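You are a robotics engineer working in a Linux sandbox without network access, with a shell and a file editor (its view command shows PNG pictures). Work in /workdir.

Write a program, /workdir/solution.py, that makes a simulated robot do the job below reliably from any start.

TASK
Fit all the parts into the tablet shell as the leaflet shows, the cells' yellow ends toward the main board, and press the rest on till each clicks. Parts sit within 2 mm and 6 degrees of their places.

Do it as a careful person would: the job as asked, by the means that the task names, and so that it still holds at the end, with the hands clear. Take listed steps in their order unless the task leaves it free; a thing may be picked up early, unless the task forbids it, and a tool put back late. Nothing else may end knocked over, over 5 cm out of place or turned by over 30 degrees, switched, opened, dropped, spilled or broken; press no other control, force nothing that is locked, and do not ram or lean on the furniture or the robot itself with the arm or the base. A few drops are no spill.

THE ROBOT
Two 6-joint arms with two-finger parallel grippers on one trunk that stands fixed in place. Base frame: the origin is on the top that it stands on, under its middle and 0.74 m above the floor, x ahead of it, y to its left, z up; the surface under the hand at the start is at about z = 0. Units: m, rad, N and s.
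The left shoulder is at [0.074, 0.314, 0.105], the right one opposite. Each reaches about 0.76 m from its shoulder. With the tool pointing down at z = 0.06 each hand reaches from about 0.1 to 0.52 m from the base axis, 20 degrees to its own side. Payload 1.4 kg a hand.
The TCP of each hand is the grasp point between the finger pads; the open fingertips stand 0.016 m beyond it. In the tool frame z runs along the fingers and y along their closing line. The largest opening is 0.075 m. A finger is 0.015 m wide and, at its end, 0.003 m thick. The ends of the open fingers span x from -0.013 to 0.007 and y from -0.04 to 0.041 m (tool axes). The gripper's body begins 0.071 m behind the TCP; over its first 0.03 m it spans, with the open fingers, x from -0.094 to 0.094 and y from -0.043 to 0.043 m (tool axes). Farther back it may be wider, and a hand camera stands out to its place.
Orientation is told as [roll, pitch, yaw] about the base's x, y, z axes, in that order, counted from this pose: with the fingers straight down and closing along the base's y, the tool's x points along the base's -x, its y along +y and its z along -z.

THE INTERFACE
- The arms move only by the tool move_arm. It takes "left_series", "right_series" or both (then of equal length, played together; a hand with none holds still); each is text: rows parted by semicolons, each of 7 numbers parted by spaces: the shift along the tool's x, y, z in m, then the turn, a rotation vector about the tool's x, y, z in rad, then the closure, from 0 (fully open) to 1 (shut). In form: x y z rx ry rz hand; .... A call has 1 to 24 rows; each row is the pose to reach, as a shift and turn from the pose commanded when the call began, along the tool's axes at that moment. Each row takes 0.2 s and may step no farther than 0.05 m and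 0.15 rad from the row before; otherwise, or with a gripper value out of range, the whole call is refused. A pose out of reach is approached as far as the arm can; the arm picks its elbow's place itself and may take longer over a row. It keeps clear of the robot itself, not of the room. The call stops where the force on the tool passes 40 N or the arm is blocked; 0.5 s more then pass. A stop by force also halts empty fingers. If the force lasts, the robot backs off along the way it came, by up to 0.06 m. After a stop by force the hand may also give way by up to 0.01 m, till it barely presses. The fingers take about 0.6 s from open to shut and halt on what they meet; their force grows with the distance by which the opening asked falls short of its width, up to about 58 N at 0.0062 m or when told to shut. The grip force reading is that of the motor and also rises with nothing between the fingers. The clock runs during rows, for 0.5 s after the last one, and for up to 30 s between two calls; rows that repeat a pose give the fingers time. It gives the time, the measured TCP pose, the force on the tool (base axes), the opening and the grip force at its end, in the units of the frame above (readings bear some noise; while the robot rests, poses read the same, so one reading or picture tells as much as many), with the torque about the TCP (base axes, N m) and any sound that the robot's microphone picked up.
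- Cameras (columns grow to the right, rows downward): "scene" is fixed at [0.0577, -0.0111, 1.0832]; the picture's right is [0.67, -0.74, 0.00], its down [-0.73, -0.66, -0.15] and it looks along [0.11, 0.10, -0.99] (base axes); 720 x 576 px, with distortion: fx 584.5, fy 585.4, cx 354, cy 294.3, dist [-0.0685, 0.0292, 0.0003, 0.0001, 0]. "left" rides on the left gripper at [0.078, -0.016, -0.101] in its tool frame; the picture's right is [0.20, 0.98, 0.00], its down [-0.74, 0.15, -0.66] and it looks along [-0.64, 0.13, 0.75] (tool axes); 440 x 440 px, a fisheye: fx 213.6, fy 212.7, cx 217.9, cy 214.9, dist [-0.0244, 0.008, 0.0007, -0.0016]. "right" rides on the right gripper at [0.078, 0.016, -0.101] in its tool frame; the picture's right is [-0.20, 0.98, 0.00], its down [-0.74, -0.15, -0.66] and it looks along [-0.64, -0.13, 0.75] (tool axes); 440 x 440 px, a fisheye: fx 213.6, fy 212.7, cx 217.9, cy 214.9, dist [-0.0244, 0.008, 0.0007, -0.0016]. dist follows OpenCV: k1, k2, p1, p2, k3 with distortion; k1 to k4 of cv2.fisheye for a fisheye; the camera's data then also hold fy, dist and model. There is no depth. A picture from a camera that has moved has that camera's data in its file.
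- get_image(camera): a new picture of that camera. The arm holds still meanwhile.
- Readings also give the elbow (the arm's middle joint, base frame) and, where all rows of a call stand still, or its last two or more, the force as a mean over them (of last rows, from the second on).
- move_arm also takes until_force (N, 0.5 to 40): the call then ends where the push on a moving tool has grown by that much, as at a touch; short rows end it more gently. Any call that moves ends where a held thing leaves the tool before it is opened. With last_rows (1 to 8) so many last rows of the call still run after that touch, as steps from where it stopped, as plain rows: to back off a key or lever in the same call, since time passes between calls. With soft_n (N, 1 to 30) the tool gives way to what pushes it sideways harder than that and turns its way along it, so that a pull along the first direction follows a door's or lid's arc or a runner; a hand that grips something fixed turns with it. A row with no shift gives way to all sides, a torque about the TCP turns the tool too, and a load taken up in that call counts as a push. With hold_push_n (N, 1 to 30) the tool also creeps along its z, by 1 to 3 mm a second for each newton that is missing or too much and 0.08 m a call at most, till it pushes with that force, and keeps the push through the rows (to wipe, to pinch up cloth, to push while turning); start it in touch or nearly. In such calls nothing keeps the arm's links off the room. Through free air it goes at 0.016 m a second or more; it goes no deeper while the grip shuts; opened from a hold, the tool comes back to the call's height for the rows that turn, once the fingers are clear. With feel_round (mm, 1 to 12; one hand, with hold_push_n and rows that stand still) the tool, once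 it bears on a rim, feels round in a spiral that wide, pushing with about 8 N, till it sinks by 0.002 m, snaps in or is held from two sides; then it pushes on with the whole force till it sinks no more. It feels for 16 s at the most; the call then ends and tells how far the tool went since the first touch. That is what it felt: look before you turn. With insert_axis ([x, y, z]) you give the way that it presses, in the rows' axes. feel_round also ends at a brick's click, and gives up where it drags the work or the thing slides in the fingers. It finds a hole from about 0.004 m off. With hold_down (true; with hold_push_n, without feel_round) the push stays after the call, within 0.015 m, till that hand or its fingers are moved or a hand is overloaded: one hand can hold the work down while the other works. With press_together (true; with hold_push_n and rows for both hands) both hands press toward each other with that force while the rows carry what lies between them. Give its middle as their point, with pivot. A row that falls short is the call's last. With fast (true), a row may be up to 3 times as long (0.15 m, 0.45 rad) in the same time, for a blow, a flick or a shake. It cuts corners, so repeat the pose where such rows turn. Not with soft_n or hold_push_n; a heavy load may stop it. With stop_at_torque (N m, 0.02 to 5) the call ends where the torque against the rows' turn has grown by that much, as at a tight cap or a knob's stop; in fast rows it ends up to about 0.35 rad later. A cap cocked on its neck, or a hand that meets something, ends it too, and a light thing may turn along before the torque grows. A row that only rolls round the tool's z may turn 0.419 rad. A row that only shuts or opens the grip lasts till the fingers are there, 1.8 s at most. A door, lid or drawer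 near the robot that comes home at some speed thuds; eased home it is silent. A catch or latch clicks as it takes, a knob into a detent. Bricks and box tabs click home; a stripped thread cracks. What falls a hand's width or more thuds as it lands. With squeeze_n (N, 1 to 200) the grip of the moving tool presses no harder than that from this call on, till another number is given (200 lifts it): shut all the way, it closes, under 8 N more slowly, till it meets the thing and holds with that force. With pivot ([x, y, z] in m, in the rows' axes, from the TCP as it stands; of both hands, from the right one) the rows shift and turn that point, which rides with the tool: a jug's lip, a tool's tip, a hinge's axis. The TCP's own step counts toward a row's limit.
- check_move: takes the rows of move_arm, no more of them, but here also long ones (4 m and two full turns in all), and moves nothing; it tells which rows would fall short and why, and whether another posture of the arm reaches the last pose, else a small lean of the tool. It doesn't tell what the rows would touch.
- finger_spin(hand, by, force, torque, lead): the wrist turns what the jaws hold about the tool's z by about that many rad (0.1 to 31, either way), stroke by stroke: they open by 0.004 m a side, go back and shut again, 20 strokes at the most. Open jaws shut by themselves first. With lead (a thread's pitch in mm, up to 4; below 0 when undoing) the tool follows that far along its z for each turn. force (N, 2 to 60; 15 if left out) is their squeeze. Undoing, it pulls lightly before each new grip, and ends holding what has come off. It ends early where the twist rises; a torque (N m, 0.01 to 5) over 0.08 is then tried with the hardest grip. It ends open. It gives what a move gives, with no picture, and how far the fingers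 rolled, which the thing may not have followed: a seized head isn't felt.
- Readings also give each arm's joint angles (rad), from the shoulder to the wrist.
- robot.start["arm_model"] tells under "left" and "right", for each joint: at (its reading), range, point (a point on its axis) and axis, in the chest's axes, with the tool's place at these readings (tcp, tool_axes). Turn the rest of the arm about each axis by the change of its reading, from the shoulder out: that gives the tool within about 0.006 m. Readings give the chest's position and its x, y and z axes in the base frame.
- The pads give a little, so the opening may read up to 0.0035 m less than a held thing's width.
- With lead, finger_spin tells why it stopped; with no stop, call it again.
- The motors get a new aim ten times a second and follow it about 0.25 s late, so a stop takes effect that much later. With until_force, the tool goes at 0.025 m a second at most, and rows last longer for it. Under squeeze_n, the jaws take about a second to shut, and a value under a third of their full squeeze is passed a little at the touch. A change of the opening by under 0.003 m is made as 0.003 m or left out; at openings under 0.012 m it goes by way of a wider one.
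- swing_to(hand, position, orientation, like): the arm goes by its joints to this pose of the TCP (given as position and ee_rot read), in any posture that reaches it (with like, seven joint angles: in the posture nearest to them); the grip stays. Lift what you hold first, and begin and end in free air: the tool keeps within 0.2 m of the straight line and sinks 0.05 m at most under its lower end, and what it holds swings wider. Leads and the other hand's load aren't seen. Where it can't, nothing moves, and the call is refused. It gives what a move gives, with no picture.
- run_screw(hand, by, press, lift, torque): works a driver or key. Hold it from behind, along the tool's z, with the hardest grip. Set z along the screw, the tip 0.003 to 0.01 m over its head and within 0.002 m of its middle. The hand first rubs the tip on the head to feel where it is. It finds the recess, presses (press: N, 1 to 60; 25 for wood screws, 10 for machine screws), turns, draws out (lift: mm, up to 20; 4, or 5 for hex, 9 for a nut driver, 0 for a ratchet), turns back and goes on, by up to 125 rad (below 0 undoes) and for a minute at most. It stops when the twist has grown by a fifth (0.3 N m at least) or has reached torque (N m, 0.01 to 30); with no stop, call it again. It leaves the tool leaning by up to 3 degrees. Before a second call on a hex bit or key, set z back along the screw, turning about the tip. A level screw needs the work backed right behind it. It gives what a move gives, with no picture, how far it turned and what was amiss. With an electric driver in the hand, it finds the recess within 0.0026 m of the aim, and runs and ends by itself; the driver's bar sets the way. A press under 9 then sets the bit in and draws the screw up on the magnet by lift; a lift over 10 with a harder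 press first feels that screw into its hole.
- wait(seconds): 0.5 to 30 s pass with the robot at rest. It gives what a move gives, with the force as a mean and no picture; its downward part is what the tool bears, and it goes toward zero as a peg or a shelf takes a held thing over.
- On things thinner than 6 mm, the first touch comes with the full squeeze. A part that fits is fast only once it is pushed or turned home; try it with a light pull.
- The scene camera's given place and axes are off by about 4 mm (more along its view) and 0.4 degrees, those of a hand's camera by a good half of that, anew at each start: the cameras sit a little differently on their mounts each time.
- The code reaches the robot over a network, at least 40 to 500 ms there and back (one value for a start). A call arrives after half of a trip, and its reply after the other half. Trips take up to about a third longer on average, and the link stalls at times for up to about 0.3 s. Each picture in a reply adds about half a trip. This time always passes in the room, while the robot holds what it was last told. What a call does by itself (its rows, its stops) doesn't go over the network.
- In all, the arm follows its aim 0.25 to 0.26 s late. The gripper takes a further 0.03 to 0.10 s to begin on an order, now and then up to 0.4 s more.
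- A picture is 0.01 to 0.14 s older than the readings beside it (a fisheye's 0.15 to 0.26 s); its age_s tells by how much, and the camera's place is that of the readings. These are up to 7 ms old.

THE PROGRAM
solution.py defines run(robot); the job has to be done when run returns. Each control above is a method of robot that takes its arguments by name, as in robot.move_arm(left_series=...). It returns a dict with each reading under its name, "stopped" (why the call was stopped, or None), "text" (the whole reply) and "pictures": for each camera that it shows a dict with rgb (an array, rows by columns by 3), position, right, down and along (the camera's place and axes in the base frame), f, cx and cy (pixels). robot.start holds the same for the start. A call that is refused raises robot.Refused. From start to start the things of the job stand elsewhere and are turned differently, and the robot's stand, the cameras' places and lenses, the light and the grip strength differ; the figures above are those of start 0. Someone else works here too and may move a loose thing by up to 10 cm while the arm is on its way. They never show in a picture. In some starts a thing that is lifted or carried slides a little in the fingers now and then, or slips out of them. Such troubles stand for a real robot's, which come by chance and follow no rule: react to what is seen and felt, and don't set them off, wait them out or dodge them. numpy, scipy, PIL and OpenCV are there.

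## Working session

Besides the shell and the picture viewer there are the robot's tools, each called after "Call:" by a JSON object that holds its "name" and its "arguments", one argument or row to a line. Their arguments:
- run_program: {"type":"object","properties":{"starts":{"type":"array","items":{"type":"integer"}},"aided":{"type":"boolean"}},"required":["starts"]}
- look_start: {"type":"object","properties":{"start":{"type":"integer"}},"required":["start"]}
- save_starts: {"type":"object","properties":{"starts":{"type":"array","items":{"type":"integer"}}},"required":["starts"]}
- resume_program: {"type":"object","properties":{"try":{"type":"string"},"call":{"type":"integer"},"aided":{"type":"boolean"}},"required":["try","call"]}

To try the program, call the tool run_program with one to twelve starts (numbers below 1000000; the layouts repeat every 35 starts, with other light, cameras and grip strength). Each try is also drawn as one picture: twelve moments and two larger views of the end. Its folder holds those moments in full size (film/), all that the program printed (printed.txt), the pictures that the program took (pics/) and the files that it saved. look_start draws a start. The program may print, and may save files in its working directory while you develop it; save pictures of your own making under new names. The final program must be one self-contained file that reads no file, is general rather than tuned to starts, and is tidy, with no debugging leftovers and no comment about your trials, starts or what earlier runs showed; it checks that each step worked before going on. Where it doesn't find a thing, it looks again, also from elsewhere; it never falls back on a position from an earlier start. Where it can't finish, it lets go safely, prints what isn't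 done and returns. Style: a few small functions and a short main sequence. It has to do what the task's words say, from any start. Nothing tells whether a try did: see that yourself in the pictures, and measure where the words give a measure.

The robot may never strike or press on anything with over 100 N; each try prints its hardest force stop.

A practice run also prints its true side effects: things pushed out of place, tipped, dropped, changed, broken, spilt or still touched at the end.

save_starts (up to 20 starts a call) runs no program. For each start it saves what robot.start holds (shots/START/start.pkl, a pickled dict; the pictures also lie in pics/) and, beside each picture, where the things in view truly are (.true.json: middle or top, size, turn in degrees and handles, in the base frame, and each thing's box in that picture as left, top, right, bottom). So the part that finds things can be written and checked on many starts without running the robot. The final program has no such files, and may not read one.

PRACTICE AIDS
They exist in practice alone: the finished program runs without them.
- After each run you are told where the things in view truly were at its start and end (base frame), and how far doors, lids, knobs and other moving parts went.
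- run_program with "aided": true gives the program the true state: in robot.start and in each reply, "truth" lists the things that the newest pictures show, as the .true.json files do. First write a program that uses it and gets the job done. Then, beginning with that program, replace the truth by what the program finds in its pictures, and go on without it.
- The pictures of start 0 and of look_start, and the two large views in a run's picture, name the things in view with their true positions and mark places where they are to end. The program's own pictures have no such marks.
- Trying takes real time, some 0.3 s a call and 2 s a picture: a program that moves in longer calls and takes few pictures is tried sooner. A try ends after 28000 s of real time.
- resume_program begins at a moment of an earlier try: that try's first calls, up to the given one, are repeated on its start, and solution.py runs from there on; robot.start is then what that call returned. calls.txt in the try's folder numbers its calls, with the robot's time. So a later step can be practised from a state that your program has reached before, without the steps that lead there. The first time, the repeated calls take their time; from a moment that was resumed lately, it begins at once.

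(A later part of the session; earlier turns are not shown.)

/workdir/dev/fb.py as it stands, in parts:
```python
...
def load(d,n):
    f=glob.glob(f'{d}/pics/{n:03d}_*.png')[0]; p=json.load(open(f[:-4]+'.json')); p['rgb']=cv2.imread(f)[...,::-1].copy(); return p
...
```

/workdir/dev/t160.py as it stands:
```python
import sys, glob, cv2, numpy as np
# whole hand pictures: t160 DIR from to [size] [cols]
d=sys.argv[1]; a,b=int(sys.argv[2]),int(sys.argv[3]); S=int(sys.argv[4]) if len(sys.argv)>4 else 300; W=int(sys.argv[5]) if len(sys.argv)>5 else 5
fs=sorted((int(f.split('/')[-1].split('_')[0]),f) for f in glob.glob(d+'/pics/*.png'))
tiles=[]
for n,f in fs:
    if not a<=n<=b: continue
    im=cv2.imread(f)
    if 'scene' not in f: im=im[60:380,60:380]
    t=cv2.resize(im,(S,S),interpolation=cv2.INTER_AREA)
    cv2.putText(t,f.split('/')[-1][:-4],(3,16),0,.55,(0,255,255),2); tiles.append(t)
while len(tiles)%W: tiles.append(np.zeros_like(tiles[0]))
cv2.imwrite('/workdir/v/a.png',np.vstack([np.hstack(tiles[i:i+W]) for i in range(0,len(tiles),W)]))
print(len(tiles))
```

Call:
{"name": "run_program", "arguments": {
  "starts": [426,427,428,429,430,431,432,433,434,435]
}}

```text
start 426: the program ran to its end; ended at 942 s after 742 calls; force stops 0; side effects: none; picture: runs/066_start426/film.png
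truly, at the start (base frame, m): battery cell middle [0.229, -0.008, 0.002], turned 104.0 degrees; battery cell middle [-0.044, -0.344, 0.002], turned -174.0 degrees; main board middle [0.054, -0.45, 0.002], turned 142.0 degrees; short ribbon middle [0.063, -0.713, 0.013], turned -98.0 degrees; short ribbon middle [0.057, -0.757, 0.013], turned -98.0 degrees; speaker box middle [0.22, -0.089, 0.015], turned -90.0 degrees; speaker box middle [0.22, -0.133, 0.015], turned -90.0 degrees; speaker box middle [0.22, -0.177, 0.015], turned -90.0 degrees; speaker box middle [0.22, -0.221, 0.015], turned -90.0 degrees; large camera middle [0.15, -0.155, 0.015], turned -90.0 degrees; small camera middle [0.15, -0.205, 0.015], turned -90.0 degrees; vibration motor middle [0.15, -0.105, 0.014], turned -90.0 degrees; charging board middle [0.072, -0.647, 0.014], turned 82.0 degrees; long ribbon middle [0.191, -0.778, 0.013], turned -98.0 degrees; long shield can middle [0.132, -0.709, 0.013], turned -98.0 degrees; short shield can middle [0.14, -0.65, 0.013], turned -98.0 degrees
truly, at the end (base frame, m): battery cell middle [0.201, -0.45, 0.02], turned -90.0 degrees; battery cell middle [0.201, -0.37, 0.02], turned -90.0 degrees; main board middle [0.263, -0.41, 0.021], turned -90.0 degrees; short ribbon middle [0.241, -0.37, 0.024], turned -91.0 degrees; short ribbon middle [0.24, -0.45, 0.024], turned -90.0 degrees; speaker box middle [0.263, -0.311, 0.021], turned -91.0 degrees; speaker box middle [0.167, -0.509, 0.021], turned -90.0 degrees; speaker box middle [0.263, -0.509, 0.021], turned -90.0 degrees; speaker box middle [0.167, -0.311, 0.021], turned -91.0 degrees; large camera middle [0.265, -0.34, 0.021], turned -90.0 degrees; small camera middle [0.265, -0.48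, 0.02], turned -90.0 degrees; vibration motor middle [0.215, -0.311, 0.02], turned -90.0 degrees; charging board middle [0.148, -0.41, 0.02], turned -90.0 degrees; long ribbon middle [0.202, -0.41, 0.024], turned -90.0 degrees; copper heat spreader middle [0.269, -0.407, 0.024], turned -90.0 degrees; leaflet middle [0.451, -0.491, 0.133], turned -93.0 degrees

start 427: the program ran to its end; ended at 1055 s after 795 calls; force stops 0; side effects: none; picture: runs/066_start427/film.png
truly, at the start (base frame, m): battery cell middle [0.423, -0.077, 0.006], turned 64.0 degrees; battery cell middle [0.214, -0.029, 0.006], turned 174.0 degrees; main board middle [0.358, -0.387, 0.014], turned 86.0 degrees; short ribbon middle [0.216, -0.373, 0.013], turned -90.0 degrees; short ribbon middle [0.216, -0.417, 0.013], turned -90.0 degrees; speaker box middle [0.241, 0.247, 0.015], turned -69.0 degrees; speaker box middle [0.257, 0.206, 0.015], turned -69.0 degrees; speaker box middle [0.272, 0.165, 0.015], turned -69.0 degrees; speaker box middle [0.287, 0.123, 0.015], turned -69.0 degrees; large camera middle [0.199, 0.161, 0.015], turned -69.0 degrees; small camera middle [0.216, 0.114, 0.015], turned -69.0 degrees; vibration motor middle [0.181, 0.207, 0.014], turned -69.0 degrees; charging board middle [0.215, -0.307, 0.014], turned 90.0 degrees; long ribbon middle [0.351, -0.421, 0.013], turned -90.0 degrees; long shield can middle [0.284, -0.36, 0.013], turned -90.0 degrees; short shield can middle [0.283, -0.3, 0.013], turned -90.0 degrees
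truly, at the end (base frame, m): battery cell middle [0.301, -0.07, 0.02], turned -90.0 degrees; battery cell middle [0.301, -0.15, 0.02], turned -90.0 degrees; main board middle [0.363, -0.11, 0.021], turned -90.0 degrees; short ribbon middle [0.34, -0.15, 0.024], turned -90.0 degrees; short ribbon middle [0.34, -0.07, 0.024], turned -91.0 degrees; speaker box middle [0.363, -0.209, 0.021], turned -90.0 degrees; speaker box middle [0.267, -0.209, 0.021], turned -90.0 degrees; speaker box middle [0.363, -0.011, 0.021], turned -90.0 degrees; speaker box middle [0.267, -0.011, 0.021], turned -90.0 degrees; large camera middle [0.365, -0.04, 0.021], turned -90.0 degrees; small camera middle [0.365, -0.18, 0.02], turned -90.0 degrees; vibration motor middle [0.315, -0.011, 0.02], turned -91.0 degrees; charging board middle [0.248, -0.11, 0.02], turned -90.0 degrees; long ribbon middle [0.302, -0.11, 0.024], turned -90.0 degrees; short shield can middle [0.369, -0.132, 0.023], turned -90.0 degrees; copper heat spreader middle [0.369, -0.107, 0.024], turned -90.0 degrees

start 428: the program ran to its end; ended at 836 s after 651 calls; force stops 0; side effects: none; picture: runs/066_start428/film.png
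truly, at the start (base frame, m): battery cell middle [0.306, 0.221, 0.006], turned -41.0 degrees; battery cell middle [0.098, 0.093, 0.002], turned -120.0 degrees; main board middle [0.297, -0.656, 0.002], turned 53.0 degrees; short ribbon middle [0.235, -0.47, 0.013], turned -90.0 degrees; short ribbon middle [0.235, -0.514, 0.013], turned -90.0 degrees; speaker box middle [0.319, 0.1, 0.015], turned -93.0 degrees; speaker box middle [0.316, 0.056, 0.015], turned -93.0 degrees; speaker box middle [0.314, 0.012, 0.015], turned -93.0 degrees; speaker box middle [0.311, -0.032, 0.015], turned -93.0 degrees; large camera middle [0.245, 0.038, 0.015], turned -93.0 degrees; small camera middle [0.242, -0.012, 0.015], turned -93.0 degrees; vibration motor middle [0.248, 0.088, 0.014], turned -93.0 degrees; charging board middle [0.235, -0.404, 0.014], turned 90.0 degrees; long ribbon middle [0.37, -0.517, 0.013], turned -90.0 degrees; long shield can middle [0.303, -0.456, 0.013], turned -90.0 degrees; short shield can middle [0.303, -0.396, 0.013], turned -90.0 degrees
truly, at the end (base frame, m): battery cell middle [0.301, -0.17, 0.02], turned -90.0 degrees; battery cell middle [0.301, -0.25, 0.02], turned -90.0 degrees; main board middle [0.363, -0.21, 0.021], turned -90.0 degrees; short ribbon middle [0.34, -0.17, 0.024], turned -90.0 degrees; short ribbon middle [0.34, -0.25, 0.024], turned -90.0 degrees; speaker box middle [0.363, -0.309, 0.021], turned -90.0 degrees; speaker box middle [0.267, -0.309, 0.021], turned -90.0 degrees; speaker box middle [0.267, -0.111, 0.021], turned -90.0 degrees; speaker box middle [0.363, -0.111, 0.021], turned -90.0 degrees; large camera middle [0.365, -0.14, 0.021], turned -90.0 degrees; small camera middle [0.365, -0.28, 0.02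], turned -90.0 degrees; vibration motor middle [0.315, -0.111, 0.02], turned -89.0 degrees; charging board middle [0.248, -0.21, 0.02], turned -90.0 degrees; long ribbon middle [0.302, -0.21, 0.024], turned -90.0 degrees; long shield can middle [0.369, -0.186, 0.023], turned -90.0 degrees; short shield can middle [0.369, -0.232, 0.023], turned -90.0 degrees

start 429: the program ran to its end; ended at 1211 s after 756 calls; force stops 1, the hardest at 40 N; side effects: none; picture: runs/066_start429/film.png
truly, at the start (base frame, m): battery cell middle [0.174, 0.169, 0.006], turned 84.0 degrees; battery cell middle [0.422, -0.015, 0.006], turned -148.0 degrees; main board middle [0.107, -0.051, 0.002], turned -114.0 degrees; short ribbon middle [0.202, -0.347, 0.013], turned -103.0 degrees; short ribbon middle [0.192, -0.39, 0.013], turned -103.0 degrees; speaker box middle [0.33, 0.301, 0.015], turned -105.0 degrees; speaker box middle [0.319, 0.258, 0.015], turned -105.0 degrees; speaker box middle [0.307, 0.216, 0.015], turned -105.0 degrees; speaker box middle [0.296, 0.173, 0.015], turned -105.0 degrees; large camera middle [0.245, 0.255, 0.015], turned -105.0 degrees; small camera middle [0.232, 0.207, 0.015], turned -105.0 degrees; vibration motor middle [0.258, 0.303, 0.014], turned -105.0 degrees; charging board middle [0.218, -0.283, 0.014], turned 77.0 degrees; long ribbon middle [0.323, -0.425, 0.013], turned -103.0 degrees; long shield can middle [0.272, -0.35, 0.013], turned -103.0 degrees; short shield can middle [0.285, -0.291, 0.013], turned -103.0 degrees
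truly, at the end (base frame, m): battery cell middle [0.301, -0.1, 0.02], turned -90.0 degrees; battery cell middle [0.301, -0.02, 0.02], turned -90.0 degrees; main board middle [0.363, -0.06, 0.021], turned -90.0 degrees; short ribbon middle [0.34, -0.02, 0.024], turned -90.0 degrees; short ribbon middle [0.341, -0.1, 0.024], turned -91.0 degrees; speaker box middle [0.363, -0.159, 0.021], turned -91.0 degrees; speaker box middle [0.267, -0.159, 0.021], turned -90.0 degrees; speaker box middle [0.363, 0.039, 0.021], turned -91.0 degrees; speaker box middle [0.267, 0.039, 0.021], turned -90.0 degrees; large camera middle [0.365, 0.01, 0.021], turned -89.0 degrees; small camera middle [0.365, -0.13, 0.02], turned -87.0 degrees; vibration motor middle [0.315, 0.039, 0.02], turned -88.0 degrees; charging board middle [0.248, -0.06, 0.02], turned -90.0 degrees; long ribbon middle [0.302, -0.06, 0.024], turned -90.0 degrees; copper heat spreader middle [0.369, -0.057, 0.024], turned -90.0 degrees

start 430: the program ran to its end; ended at 928 s after 777 calls; force stops 0; side effects: none; picture: runs/066_start430/film.png
truly, at the start (base frame, m): battery cell middle [0.119, 0.458, 0.002], turned -101.0 degrees; battery cell middle [0.16, 0.031, 0.002], turned -70.0 degrees; main board middle [0.313, -0.304, 0.002], turned 11.0 degrees; short ribbon middle [0.223, -0.17, 0.013], turned -90.0 degrees; short ribbon middle [0.223, -0.214, 0.013], turned -90.0 degrees; speaker box middle [0.339, 0.398, 0.015], turned -91.0 degrees; speaker box middle [0.338, 0.354, 0.015], turned -91.0 degrees; speaker box middle [0.337, 0.31, 0.015], turned -91.0 degrees; speaker box middle [0.336, 0.266, 0.015], turned -91.0 degrees; large camera middle [0.267, 0.334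, 0.015], turned -91.0 degrees; small camera middle [0.266, 0.284, 0.015], turned -91.0 degrees; vibration motor middle [0.268, 0.384, 0.014], turned -91.0 degrees; charging board middle [0.223, -0.104, 0.014], turned 90.0 degrees; long ribbon middle [0.358, -0.219, 0.013], turned -90.0 degrees; long shield can middle [0.291, -0.158, 0.013], turned -90.0 degrees; short shield can middle [0.291, -0.098, 0.013], turned -90.0 degrees
truly, at the end (base frame, m): battery cell middle [0.301, 0.05, 0.02], turned -90.0 degrees; battery cell middle [0.301, 0.13, 0.02], turned -90.0 degrees; main board middle [0.363, 0.09, 0.021], turned -90.0 degrees; short ribbon middle [0.34, 0.13, 0.024], turned -91.0 degrees; short ribbon middle [0.34, 0.05, 0.024], turned -91.0 degrees; speaker box middle [0.267, 0.189, 0.021], turned -90.0 degrees; speaker box middle [0.363, 0.189, 0.021], turned -90.0 degrees; speaker box middle [0.267, -0.009, 0.021], turned -90.0 degrees; speaker box middle [0.363, -0.009, 0.021], turned -91.0 degrees; large camera middle [0.365, 0.16, 0.021], turned -90.0 degrees; small camera middle [0.365, 0.02, 0.02], turned -90.0 degrees; vibration motor middle [0.315, 0.189, 0.02], turned -90.0 degrees; charging board middle [0.248, 0.09, 0.02], turned -90.0 degrees; long ribbon middle [0.302, 0.09, 0.024], turned -90.0 degrees; long shield can middle [0.369, 0.114, 0.023], turned -90.0 degrees; short shield can middle [0.369, 0.068, 0.023], turned -90.0 degrees

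start 431: the program ran to its end; ended at 842 s after 614 calls; force stops 0; side effects: none; picture: runs/066_start431/film.png
truly, at the start (base frame, m): battery cell middle [0.418, 0.173, 0.002], turned -93.0 degrees; battery cell middle [0.367, 0.075, 0.009], turned 71.0 degrees; main board middle [0.141, -0.447, 0.009], turned 47.0 degrees; short ribbon middle [0.176, -0.482, 0.013], turned -93.0 degrees; short ribbon middle [0.173, -0.526, 0.013], turned -93.0 degrees; speaker box middle [0.23, 0.144, 0.015], turned -101.0 degrees; speaker box middle [0.221, 0.101, 0.015], turned -101.0 degrees; speaker box middle [0.212, 0.058, 0.015], turned -101.0 degrees; speaker box middle [0.203, 0.015, 0.015], turned -101.0 degrees; large camera middle [0.148, 0.093, 0.015], turned -101.0 degrees; small camera middle [0.138, 0.044, 0.015], turned -101.0 degrees; vibration motor middle [0.158, 0.142, 0.014], turned -101.0 degrees; charging board middle [0.179, -0.416, 0.015], turned 87.0 degrees; long ribbon middle [0.308, -0.538, 0.013], turned -93.0 degrees; long shield can middle [0.244, -0.474, 0.013], turned -93.0 degrees; short shield can middle [0.248, -0.414, 0.013], turned -93.0 degrees
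truly, at the end (base frame, m): battery cell middle [0.418, 0.173, 0.002], turned -93.0 degrees; battery cell middle [0.367, 0.075, 0.009], turned 71.0 degrees; main board middle [0.363, -0.21, 0.023], turned -90.0 degrees; short ribbon middle [0.176, -0.482, 0.013], turned -93.0 degrees; short ribbon middle [0.173, -0.526, 0.013], turned -93.0 degrees; speaker box middle [0.23, 0.144, 0.015], turned -101.0 degrees; speaker box middle [0.221, 0.101, 0.015], turned -101.0 degrees; speaker box middle [0.212, 0.058, 0.015], turned -101.0 degrees; speaker box middle [0.203, 0.015, 0.015], turned -101.0 degrees; large camera middle [0.148, 0.093, 0.015], turned -101.0 degrees; small camera middle [0.138, 0.044, 0.015], turned -101.0 degrees; vibration motor middle [0.158, 0.142, 0.014], turned -101.0 degrees; charging board middle [0.358, -0.257, 0.023], turned -37.0 degrees; long ribbon middle [0.308, -0.538, 0.013], turned -93.0 degrees; long shield can middle [0.244, -0.474, 0.013], turned -93.0 degrees; short shield can middle [0.248, -0.414, 0.013], turned -93.0 degrees
Stopped, as the main board does not stay in its seat. Not fitted: cell, cell, speaker, speaker, speaker, speaker, motor, large camera, small camera, main board, spreader, long can, short can, charging board, short ribbon, short ribbon, long ribbon

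start 432: the program ran to its end; ended at 1177 s after 766 calls; force stops 0; side effects: none; picture: runs/066_start432/film.png
truly, at the start (base frame, m): battery cell middle [0.436, 0.142, 0.002], turned 169.0 degrees; battery cell middle [0.514, 0.385, 0.002], turned 6.0 degrees; main board middle [0.144, -0.168, 0.005], turned 32.0 degrees; short ribbon middle [0.2, -0.187, 0.013], turned -93.0 degrees; short ribbon middle [0.198, -0.23, 0.013], turned -93.0 degrees; speaker box middle [0.322, 0.441, 0.015], turned -95.0 degrees; speaker box middle [0.318, 0.398, 0.015], turned -95.0 degrees; speaker box middle [0.315, 0.354, 0.015], turned -95.0 degrees; speaker box middle [0.311, 0.31, 0.015], turned -95.0 degrees; large camera middle [0.247, 0.382, 0.015], turned -95.0 degrees; small camera middle [0.243, 0.332, 0.015], turned -95.0 degrees; vibration motor middle [0.251, 0.431, 0.014], turned -95.0 degrees; charging board middle [0.204, -0.121, 0.014], turned 87.0 degrees; long ribbon middle [0.332, -0.241, 0.013], turned -93.0 degrees; long shield can middle [0.269, -0.177, 0.013], turned -93.0 degrees; short shield can middle [0.272, -0.117, 0.013], turned -93.0 degrees
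truly, at the end (base frame, m): battery cell middle [0.301, 0.05, 0.02], turned -90.0 degrees; battery cell middle [0.301, 0.13, 0.02], turned -90.0 degrees; main board middle [0.363, 0.09, 0.021], turned -90.0 degrees; short ribbon middle [0.34, 0.13, 0.024], turned -90.0 degrees; short ribbon middle [0.34, 0.05, 0.024], turned -92.0 degrees; speaker box middle [0.267, 0.189, 0.021], turned -90.0 degrees; speaker box middle [0.363, 0.189, 0.021], turned -90.0 degrees; speaker box middle [0.267, -0.009, 0.021], turned -90.0 degrees; speaker box middle [0.363, -0.009, 0.021], turned -89.0 degrees; large camera middle [0.365, 0.16, 0.021], turned -90.0 degrees; small camera middle [0.365, 0.02, 0.02], turned -90.0 degrees; vibration motor middle [0.315, 0.189, 0.02], turned -90.0 degrees; charging board middle [0.248, 0.09, 0.02], turned -90.0 degrees; long ribbon middle [0.302, 0.09, 0.024], turned -90.0 degrees; long shield can middle [0.369, 0.114, 0.023], turned -90.0 degrees; short shield can middle [0.369, 0.068, 0.023], turned -90.0 degrees

start 433: the program ran to its end; ended at 763 s after 641 calls; force stops 0; side effects: none; picture: runs/066_start433/film.png
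truly, at the start (base frame, m): battery cell middle [0.156, 0.091, 0.002], turned 172.0 degrees; battery cell middle [0.169, -0.068, 0.002], turned -164.0 degrees; main board middle [0.415, -0.561, 0.01], turned -77.0 degrees; short ribbon middle [0.216, -0.534, 0.013], turned -72.0 degrees; short ribbon middle [0.229, -0.576, 0.013], turned -72.0 degrees; speaker box middle [0.339, 0.115, 0.015], turned -90.0 degrees; speaker box middle [0.339, 0.071, 0.015], turned -90.0 degrees; speaker box middle [0.338, 0.027, 0.015], turned -90.0 degrees; speaker box middle [0.338, -0.017, 0.015], turned -90.0 degrees; large camera middle [0.269, 0.05, 0.015], turned -90.0 degrees; small camera middle [0.268, 0.0, 0.015], turned -90.0 degrees; vibration motor middle [0.269, 0.1, 0.014], turned -90.0 degrees; charging board middle [0.195, -0.471, 0.014], turned 108.0 degrees; long ribbon middle [0.359, -0.538, 0.014], turned -72.0 degrees; long shield can middle [0.276, -0.5, 0.013], turned -72.0 degrees; short shield can middle [0.258, -0.443, 0.013], turned -72.0 degrees
truly, at the end (base frame, m): battery cell middle [0.301, -0.25, 0.02], turned -90.0 degrees; battery cell middle [0.301, -0.17, 0.02], turned -90.0 degrees; main board middle [0.363, -0.21, 0.021], turned -90.0 degrees; short ribbon middle [0.34, -0.25, 0.024], turned -91.0 degrees; short ribbon middle [0.34, -0.17, 0.024], turned -90.0 degrees; speaker box middle [0.267, -0.111, 0.021], turned -90.0 degrees; speaker box middle [0.363, -0.111, 0.021], turned -90.0 degrees; speaker box middle [0.267, -0.309, 0.021], turned -90.0 degrees; speaker box middle [0.363, -0.309, 0.021], turned -90.0 degrees; large camera middle [0.365, -0.14, 0.021], turned -90.0 degrees; small camera middle [0.365, -0.28, 0.02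], turned -89.0 degrees; vibration motor middle [0.315, -0.111, 0.02], turned -90.0 degrees; charging board middle [0.248, -0.21, 0.02], turned -90.0 degrees; long ribbon middle [0.302, -0.21, 0.024], turned -90.0 degrees; copper heat spreader middle [0.369, -0.207, 0.024], turned -90.0 degrees

start 434: the program ran to its end; ended at 965 s after 704 calls; force stops 0; side effects: none; picture: runs/066_start434/film.png
truly, at the start (base frame, m): battery cell middle [0.264, 0.034, 0.002], turned -11.0 degrees; battery cell middle [0.144, -0.072, 0.005], turned -12.0 degrees; main board middle [0.095, -0.445, 0.002], turned 56.0 degrees; short ribbon middle [0.106, -0.655, 0.013], turned -94.0 degrees; short ribbon middle [0.102, -0.699, 0.013], turned -94.0 degrees; speaker box middle [0.278, -0.046, 0.015], turned -91.0 degrees; speaker box middle [0.277, -0.09, 0.015], turned -91.0 degrees; speaker box middle [0.277, -0.134, 0.015], turned -91.0 degrees; speaker box middle [0.277, -0.178, 0.015], turned -91.0 degrees; large camera middle [0.207, -0.111, 0.015], turned -91.0 degrees; small camera middle [0.207, -0.161, 0.015], turned -91.0 degrees; vibration motor middle [0.208, -0.061, 0.014], turned -91.0 degrees; charging board middle [0.11, -0.59, 0.014], turned 86.0 degrees; long ribbon middle [0.237, -0.713, 0.013], turned -94.0 degrees; long shield can middle [0.174, -0.647, 0.013], turned -94.0 degrees; short shield can middle [0.178, -0.587, 0.013], turned -94.0 degrees
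truly, at the end (base frame, m): battery cell middle [0.251, -0.32, 0.02], turned -90.0 degrees; battery cell middle [0.251, -0.4, 0.02], turned -90.0 degrees; main board middle [0.313, -0.36, 0.021], turned -90.0 degrees; short ribbon middle [0.29, -0.32, 0.024], turned -90.0 degrees; speaker box middle [0.217, -0.261, 0.021], turned -90.0 degrees; speaker box middle [0.313, -0.261, 0.021], turned -89.0 degrees; large camera middle [0.315, -0.29, 0.021], turned -90.0 degrees; charging board middle [0.198, -0.36, 0.02], turned -90.0 degrees; long ribbon middle [0.252, -0.36, 0.024], turned -90.0 degrees; copper heat spreader middle [0.319, -0.357, 0.024], turned -90.0 degrees; leaflet middle [0.52, -0.446, 0.133], turned -81.0 degrees

start 435: the program ran to its end; ended at 999 s after 683 calls; force stops 0; side effects: none; picture: runs/066_start435/film.png
truly, at the start (base frame, m): battery cell middle [0.213, -0.062, 0.006], turned 113.0 degrees; battery cell middle [0.307, 0.236, 0.006], turned 16.0 degrees; main board middle [0.338, -0.575, 0.016], turned -68.0 degrees; short ribbon middle [0.178, -0.492, 0.013], turned -103.0 degrees; short ribbon middle [0.168, -0.535, 0.013], turned -103.0 degrees; speaker box middle [0.32, 0.111, 0.015], turned -90.0 degrees; speaker box middle [0.32, 0.067, 0.015], turned -90.0 degrees; speaker box middle [0.32, 0.023, 0.015], turned -90.0 degrees; speaker box middle [0.32, -0.021, 0.015], turned -90.0 degrees; large camera middle [0.25, 0.045, 0.015], turned -90.0 degrees; small camera middle [0.25, -0.005, 0.015], turned -90.0 degrees; vibration motor middle [0.25, 0.095, 0.014], turned -90.0 degrees; charging board middle [0.193, -0.428, 0.014], turned 77.0 degrees; long ribbon middle [0.298, -0.57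, 0.013], turned -103.0 degrees; long shield can middle [0.247, -0.495, 0.013], turned -103.0 degrees; short shield can middle [0.261, -0.437, 0.013], turned -103.0 degrees
truly, at the end (base frame, m): battery cell middle [0.301, -0.25, 0.02], turned -90.0 degrees; battery cell middle [0.301, -0.17, 0.02], turned -90.0 degrees; main board middle [0.363, -0.21, 0.021], turned -90.0 degrees; short ribbon middle [0.341, -0.17, 0.024], turned -90.0 degrees; short ribbon middle [0.34, -0.25, 0.024], turned -89.0 degrees; speaker box middle [0.363, -0.309, 0.021], turned -90.0 degrees; speaker box middle [0.267, -0.309, 0.021], turned -90.0 degrees; speaker box middle [0.363, -0.111, 0.021], turned -91.0 degrees; speaker box middle [0.267, -0.111, 0.021], turned -91.0 degrees; large camera middle [0.365, -0.14, 0.021], turned -90.0 degrees; small camera middle [0.365, -0.28, 0.02], turned -90.0 degrees; vibration motor middle [0.315, -0.111, 0.02], turned -90.0 degrees; charging board middle [0.248, -0.21, 0.02], turned -90.0 degrees; long ribbon middle [0.302, -0.21, 0.024], turned -90.0 degrees; long shield can middle [0.369, -0.186, 0.023], turned -90.0 degrees; short shield can middle [0.369, -0.232, 0.023], turned -90.0 degrees
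```

```bash
cd /workdir; cmp solution.py bak/final_v3.py && cmp solution.py runs/066_start426/solution.py && echo same; for s in 426 427 428 429 430 431 432 433 434 435; do d=runs/066_start$s; echo "$s printed=$(wc -c < $d/printed.txt) snap=$(grep -c snap $d/calls.txt) pop=$(grep -c pop $d/calls.txt) thud=$(grep -c thud $d/calls.txt) left=$(grep -c 'left the tool' $d/calls.txt)"; done; head -5 runs/066_start429/calls.txt | cut -c1-250; cat dev/t121.py; ls runs/066_start434/film
```

```text
same
426 printed=0 snap=0 pop=0 thud=0 left=0
427 printed=0 snap=0 pop=0 thud=0 left=0
428 printed=0 snap=0 pop=0 thud=0 left=0
429 printed=0 snap=0 pop=0 thud=0 left=0
430 printed=0 snap=0 pop=0 thud=0 left=0
431 printed=248 snap=0 pop=0 thud=0 left=0
432 printed=0 snap=0 pop=0 thud=0 left=0
433 printed=0 snap=0 pop=0 thud=0 left=0
434 printed=0 snap=0 pop=0 thud=0 left=0
435 printed=0 snap=0 pop=0 thud=0 left=0
1 1.0 s swing_to
2 1.7 s get_image
3 3.2 s swing_to
4 3.9 s get_image
5 4.7 s get_image
import sys, json, glob, cv2, numpy as np
# last wide hand picture of each try (after the spreader) + the last film frame
tiles=[]
for d in sys.argv[1:]:
    fs=[f for f in sorted(glob.glob(d+'/pics/*.png'),key=lambda f:int(f.split('/')[-1].split('_')[0])) if 'scene' not in f]
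    im=cv2.imread(fs[-1])[20:340,60:380]
    t=cv2.resize(im,(480,480),interpolation=cv2.INTER_CUBIC)
    cv2.putText(t,d.split('_')[-1],(3,20),0,.7,(0,255,255),2); tiles.append(t)
W=4
while len(tiles)%W: tiles.append(np.zeros_like(tiles[0]))
cv2.imwrite('/workdir/v/a.png',np.vstack([np.hstack(tiles[i:i+W]) for i in range(0,len(tiles),W)]))
00_0s.png
01_38s.png
02_76s.png
03_115s.png
04_166s.png
05_229s.png
06_354s.png
07_486s.png
08_633s.png
09_741s.png
10_866s.png
11_965s.png
```

View /workdir/runs/066_start434/film.png

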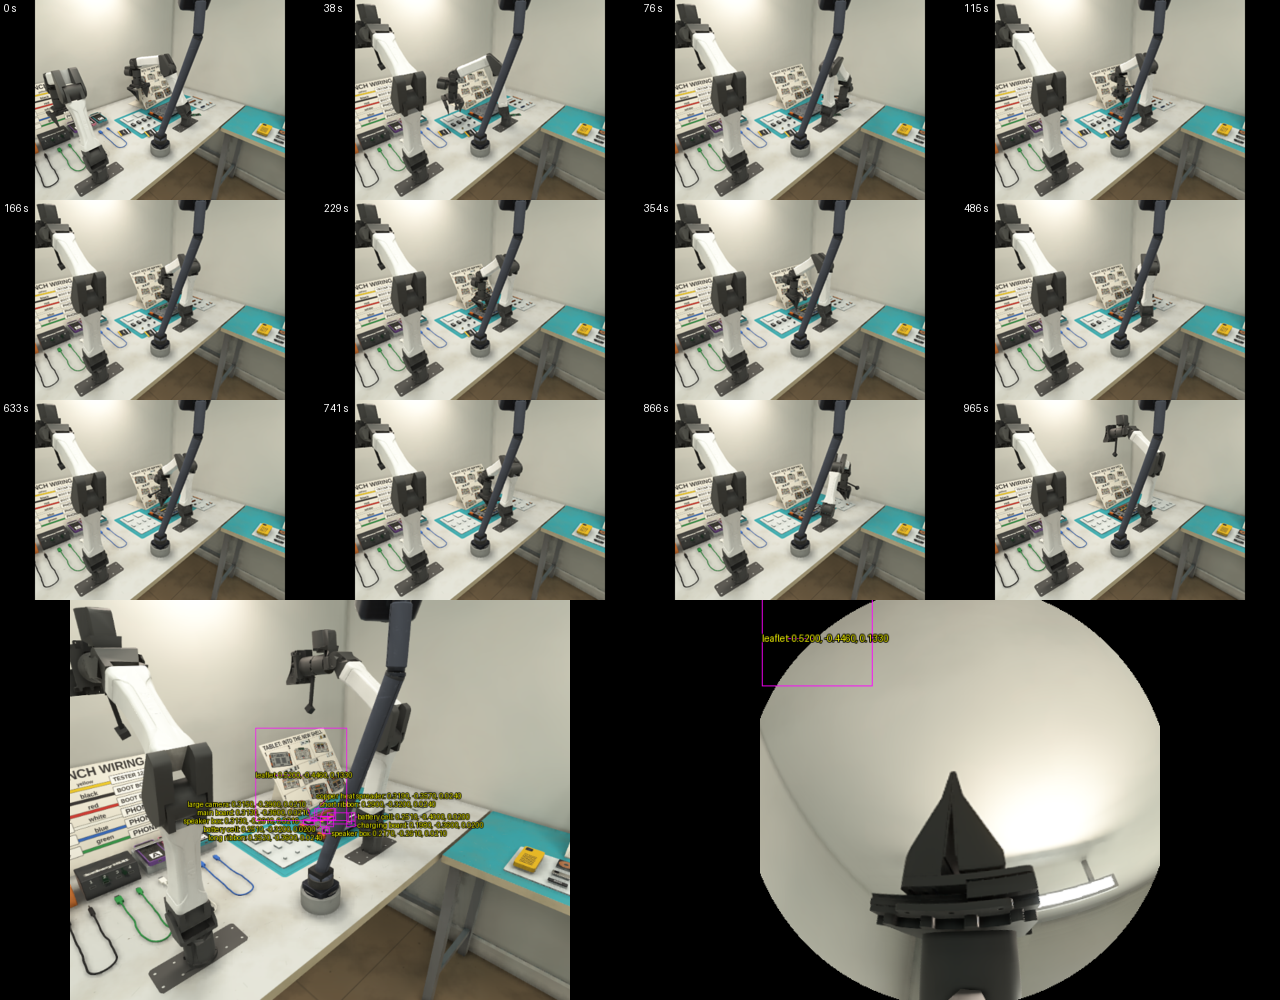

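```bash
cd /workdir && python3 dev/t121.py runs/066_start4{26,27,28,29,30,31,32,33,34,35}; grep -v -E "^[0-9]+ [0-9.]+ s [a-z_]+$" runs/066_start4*/calls.txt | cut -c1-220 | head -30
```

```text
(no output)
```

View /workdir/v/a.png

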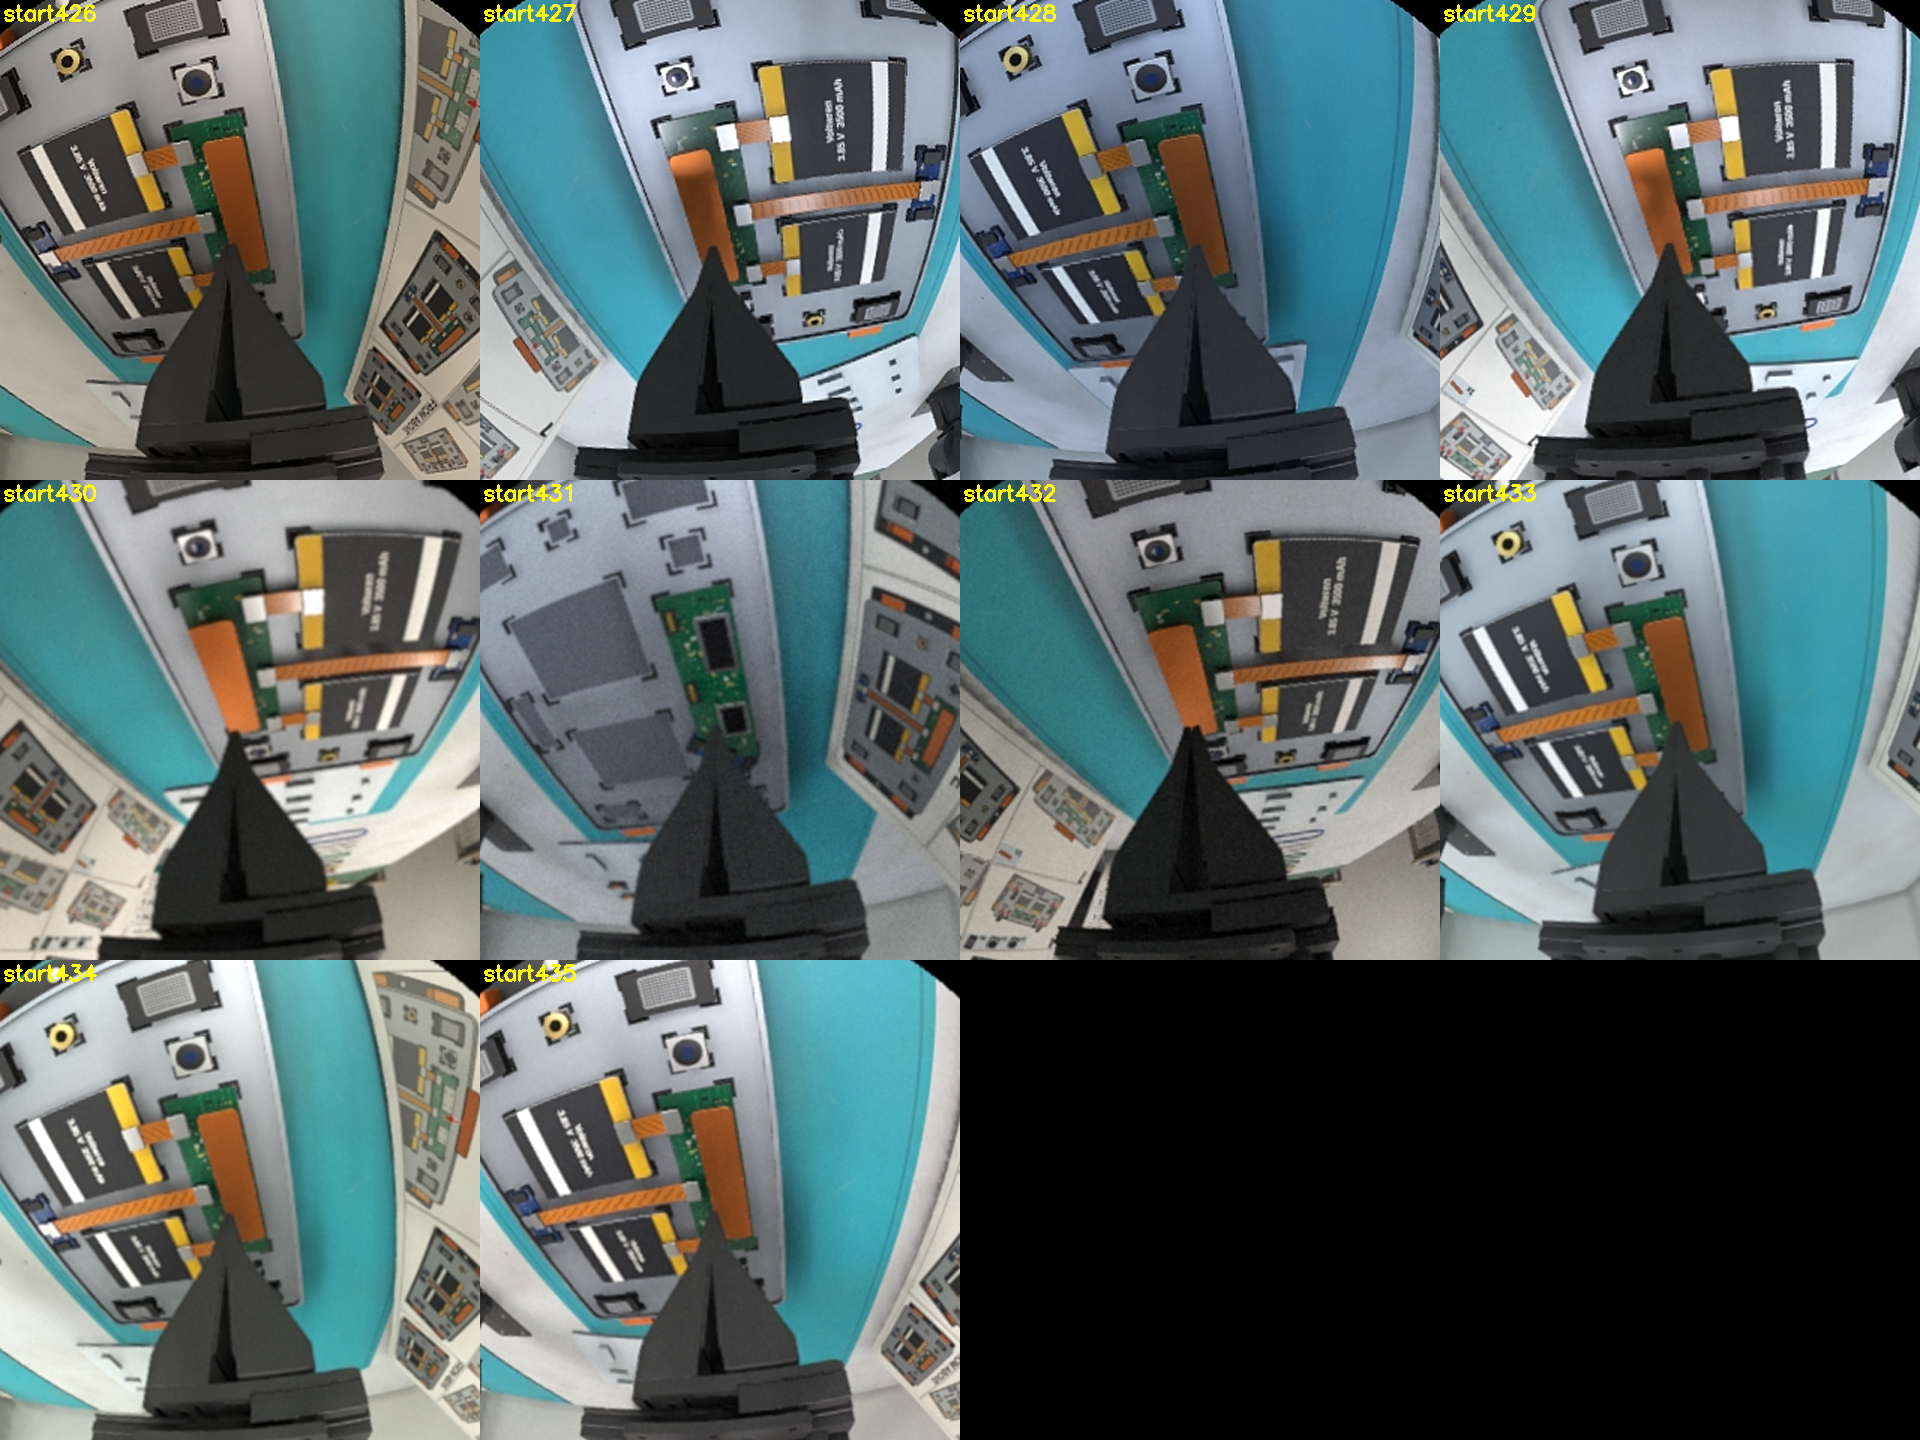

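```bash
cd /workdir && cat dev/t120.py; python3 - <<'E'
import glob,json,numpy as np,re
for s in range(426,436):
    d=f'/workdir/runs/066_start{s}'
    calls=[l.split() for l in open(d+'/calls.txt')]
    hi=[]
    for f in sorted(glob.glob(d+'/pics/*.json'),key=lambda f:int(f.split('/')[-1].split('_')[0])):
        n=int(f.split('/')[-1].split('_')[0]); 
        if 'true' in f or n==0: continue
        if 'scene' in f: hi.append(f'{n}S'); continue
        j=json.load(open(f)); side=-1 if 'left' in f else 1
        R=np.array([j['right'],j['down'],j['along']]).T
        T=np.array([[-.2*side,.98,0],[-.74,-.15*side,-.66],[-.64,-.13*side,.75]]).T
        tool=R@np.linalg.inv(T); tip=np.array(j['position'])+tool@(np.array([0,0,.017])-[.078,.016*side,-.101])
        if tip[2]>.085 or tool[2,2]>-.6: hi.append(f'{n}({tip[2]*1e3:.0f}{"H" if tool[2,2]>-.6 else ""})')
    print(s,len(calls),'swings',sum(c[3]=='swing_to' for c in calls),'waits',sum(c[3]=='wait' for c in calls),' '.join(hi))
E
```

```text
import sys, json, glob, cv2, numpy as np
# crops of the hand pictures round a base point: t120 DIR x y z from to [half]
d=sys.argv[1]; P=np.array(list(map(float,sys.argv[2:5]))); a,b=int(sys.argv[5]),int(sys.argv[6]); H=int(sys.argv[7]) if len(sys.argv)>7 else 45
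tiles=[]
for f in sorted(glob.glob(d+'/pics/*.png')):
    n=int(f.split('/')[-1].split('_')[0])
    if not a<=n<=b or 'scene' in f: continue
    c=json.load(open(f[:-4]+'.json'))
    q=P-np.array(c['position']); x,y,z=[q@np.array(c[k]) for k in('right','down','along')]
    th=np.arctan2(np.hypot(x,y),z); r=np.hypot(x,y)
    u=c['cx']+c['f']*th*x/r; v=c['cy']+c['f']*th*y/r
    im=cv2.imread(f)
    t=cv2.getRectSubPix(im,(2*H,2*H),(float(u),float(v)))
    t=cv2.resize(t,(240,240),interpolation=cv2.INTER_CUBIC)
    cv2.putText(t,str(n),(3,16),0,.55,(0,255,255),2); tiles.append(t)
W=6
while len(tiles)%W: tiles.append(np.zeros_like(tiles[0]))
cv2.imwrite('/workdir/v/a.png',np.vstack([np.hstack(tiles[i:i+W]) for i in range(0,len(tiles),W)]))
print(len(tiles))
426 742 swings 24 waits 0 2(105) 4(107) 5S 6S 7S 14(136) 18(143) 22(152) 26(134) 30(110)
427 795 swings 22 waits 0 2(96) 4(103) 5S 6S 7S 14(145) 18(139)
428 651 swings 18 waits 0 2(87) 4(103) 5S 6S 7S 14(135) 18(134) 21(111) 26(98) 30(122) 31S 35(145) 39(139)
429 756 swings 23 waits 0 2(97) 4(103) 5S 6S 7S 14(148)
430 777 swings 20 waits 0 2(94) 4(102) 5S 6S 7S 14(148) 18(134) 22(121) 26(101) 30(134) 31S 42S 51S 55(129) 62(153)
431 614 swings 37 waits 0 2(92) 4(103) 5S 6S 7S 14(129) 18(119) 22(138)
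432 766 swings 20 waits 0 2(95) 4(103) 5S 11(142) 15(141) 16S 17S 21(145) 25(140) 29(153) 33(149) 41(123) 42S 46(113) 50(136) 54(101)
433 641 swings 20 waits 0 2(97) 4(100) 5S 6S 7S
434 704 swings 22 waits 0 2(96) 4(103) 5S 11(132) 12S 13S 21(133) 25(133) 29(110)
435 683 swings 18 waits 0 2(96) 4(107) 5S 6S 7S 115S 118(146)
```

```bash
cd /workdir && python3 dev/t160.py runs/066_start435 104 135 260 6 && cp v/a.png v/b.png; python3 - <<'E'
import glob,json,numpy as np
d='/workdir/runs/066_start434'
P=np.array([.315,-.43,.022]); out=[]
for f in sorted(glob.glob(d+'/pics/*.json'),key=lambda f:int(f.split('/')[-1].split('_')[0])):
    if 'scene' in f or 'true' in f: continue
    j=json.load(open(f)); q=P-np.array(j['position']); n=int(f.split('/')[-1].split('_')[0])
    if n>300 and np.linalg.norm(q)<.15: out.append((n,round(float(np.linalg.norm(q)),3)))
print(out)
s=''.join({'move_arm':'m','get_image':'i','swing_to':'S','check_move':'c','wait':'w'}[l.split()[3]] for l in open('/workdir/runs/066_start429/calls.txt'))
for k in range(0,len(s),100): print(k+1,s[k:k+100])
E
```

```text
12
[(301, 0.14), (311, 0.143), (313, 0.143), (411, 0.146), (413, 0.141), (422, 0.143), (626, 0.147)]
1 SiSiiiimmcmiccmimmimimmmimSmimimimimimmicmmimimimmmmmSiccmimmimimmmimSmmimimimmicmmimimimimmmSiccmmi
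101 mmimimimmSmimimimimimimmiicccmimmimimimimimmmimimimimmiimmmccmimmimimimmimimimmicmmimimmmmmSiccmimmi
201 mimimmimimimmicmmimimimmmmmSiccmimmimimimimimmimimimimimimmicmmimimimimimmmmmmmmSicmmimimimimmmmSimm
301 mcmimmimimimimimimmmSicmmimimimmmmSimmmccmimmimimimmimimimmicmmimimmmmmSiccmimmimimimmimimimimmicmmi
401 mimimimimmmmmSiccmmimmimimimmimimimimimimimmicmmmimimmmmmmSiccmimmimimimmimimimmimmmccmimmimimimmimi
501 mimimmicmmimimimimmmmmSiccmimmimimimmimimimmicmmimimimmmmmSiccmimmimimimmimimimmicmmimimmmSiccmimmim
601 imimmimimimimmicmmimimmmSiccmimmimimimmimimimimmicmmimimimimmmSiccmimmimimimmimimimimimimimimimmicmm
701 imimimmmSiccmimmimimimmimimimimimimimmicmmimimimimmmSimm
```

View /workdir/v/b.png

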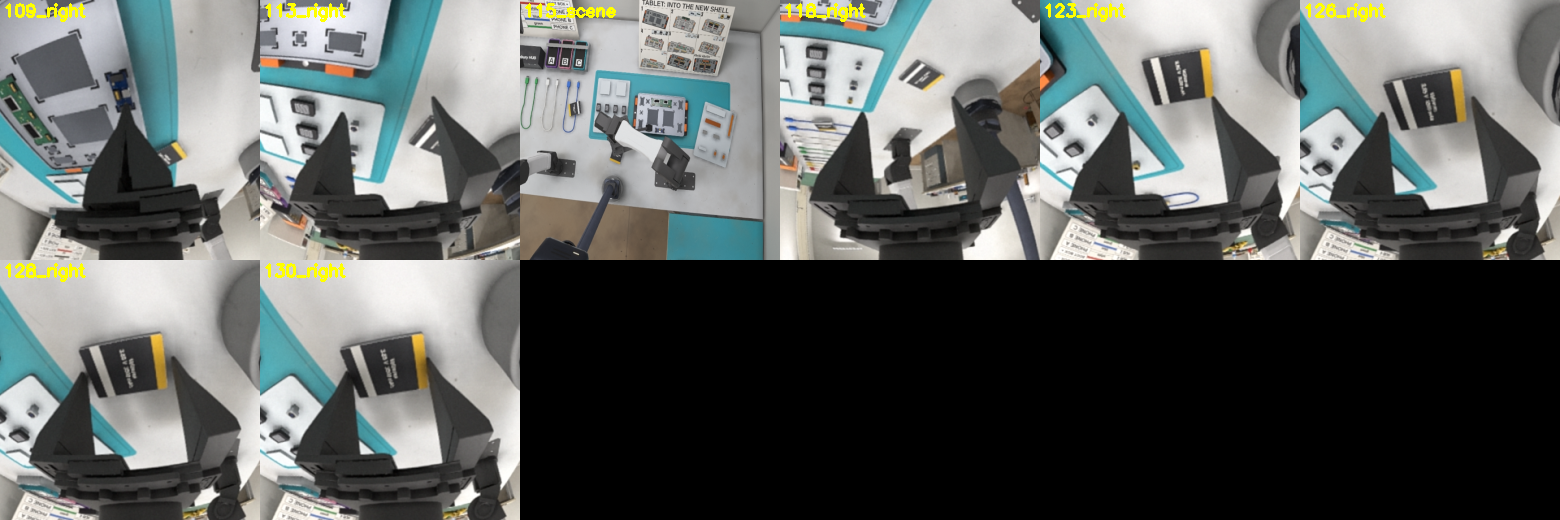

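```bash
cd /workdir && python3 dev/t120.py runs/066_start434 .315 -.43 .022 405 430 30 && cp v/a.png v/b.png; python3 - <<'E'
import glob,json,numpy as np,cv2
d='/workdir/runs/066_start434'
tiles=[]
for name,P in (('small cam',(.315,-.43,.023)),('motor',(.265,-.261,.022)),('spk far',(.313,-.459,.023)),('spk near',(.217,-.459,.023)),('ribbon',(.29,-.40,.024)),('cans',(.319,-.36,.024))):
    best=[]
    for f in glob.glob(d+'/pics/*.json'):
        n=int(f.split('/')[-1].split('_')[0])
        if 'scene' in f or 'true' in f or n<(600 if name!='cans' else 545) or name=='cans' and n>600: continue
        c=json.load(open(f)); q=np.array(P)-c['position']; x,y,z=[q@np.array(c[k]) for k in('right','down','along')]
        r=np.hypot(x,y); th=np.arctan2(r,z); u=c['cx']+c['f']*th*x/r; v=c['cy']+c['f']*th*y/r
        if 40<v<175 and th<.95: best.append((np.linalg.norm(q),n,f,u,v))
    for b in sorted(best)[:1]+sorted(best,key=lambda b:-b[1])[:1]:
        t=cv2.resize(cv2.getRectSubPix(cv2.imread(b[2][:-5]+'.png'),(110,110),(float(b[3]),float(b[4]))),(300,300),interpolation=cv2.INTER_CUBIC)
        cv2.putText(t,f'{name} {b[1]}',(3,16),0,.55,(0,255,255),2); tiles.append(t)
while len(tiles)%4: tiles.append(tiles[0]*0)
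cv2.imwrite('/workdir/v/a.png',np.vstack([np.hstack(tiles[i:i+4]) for i in range(0,len(tiles),4)]))
E
```

```text
12
```

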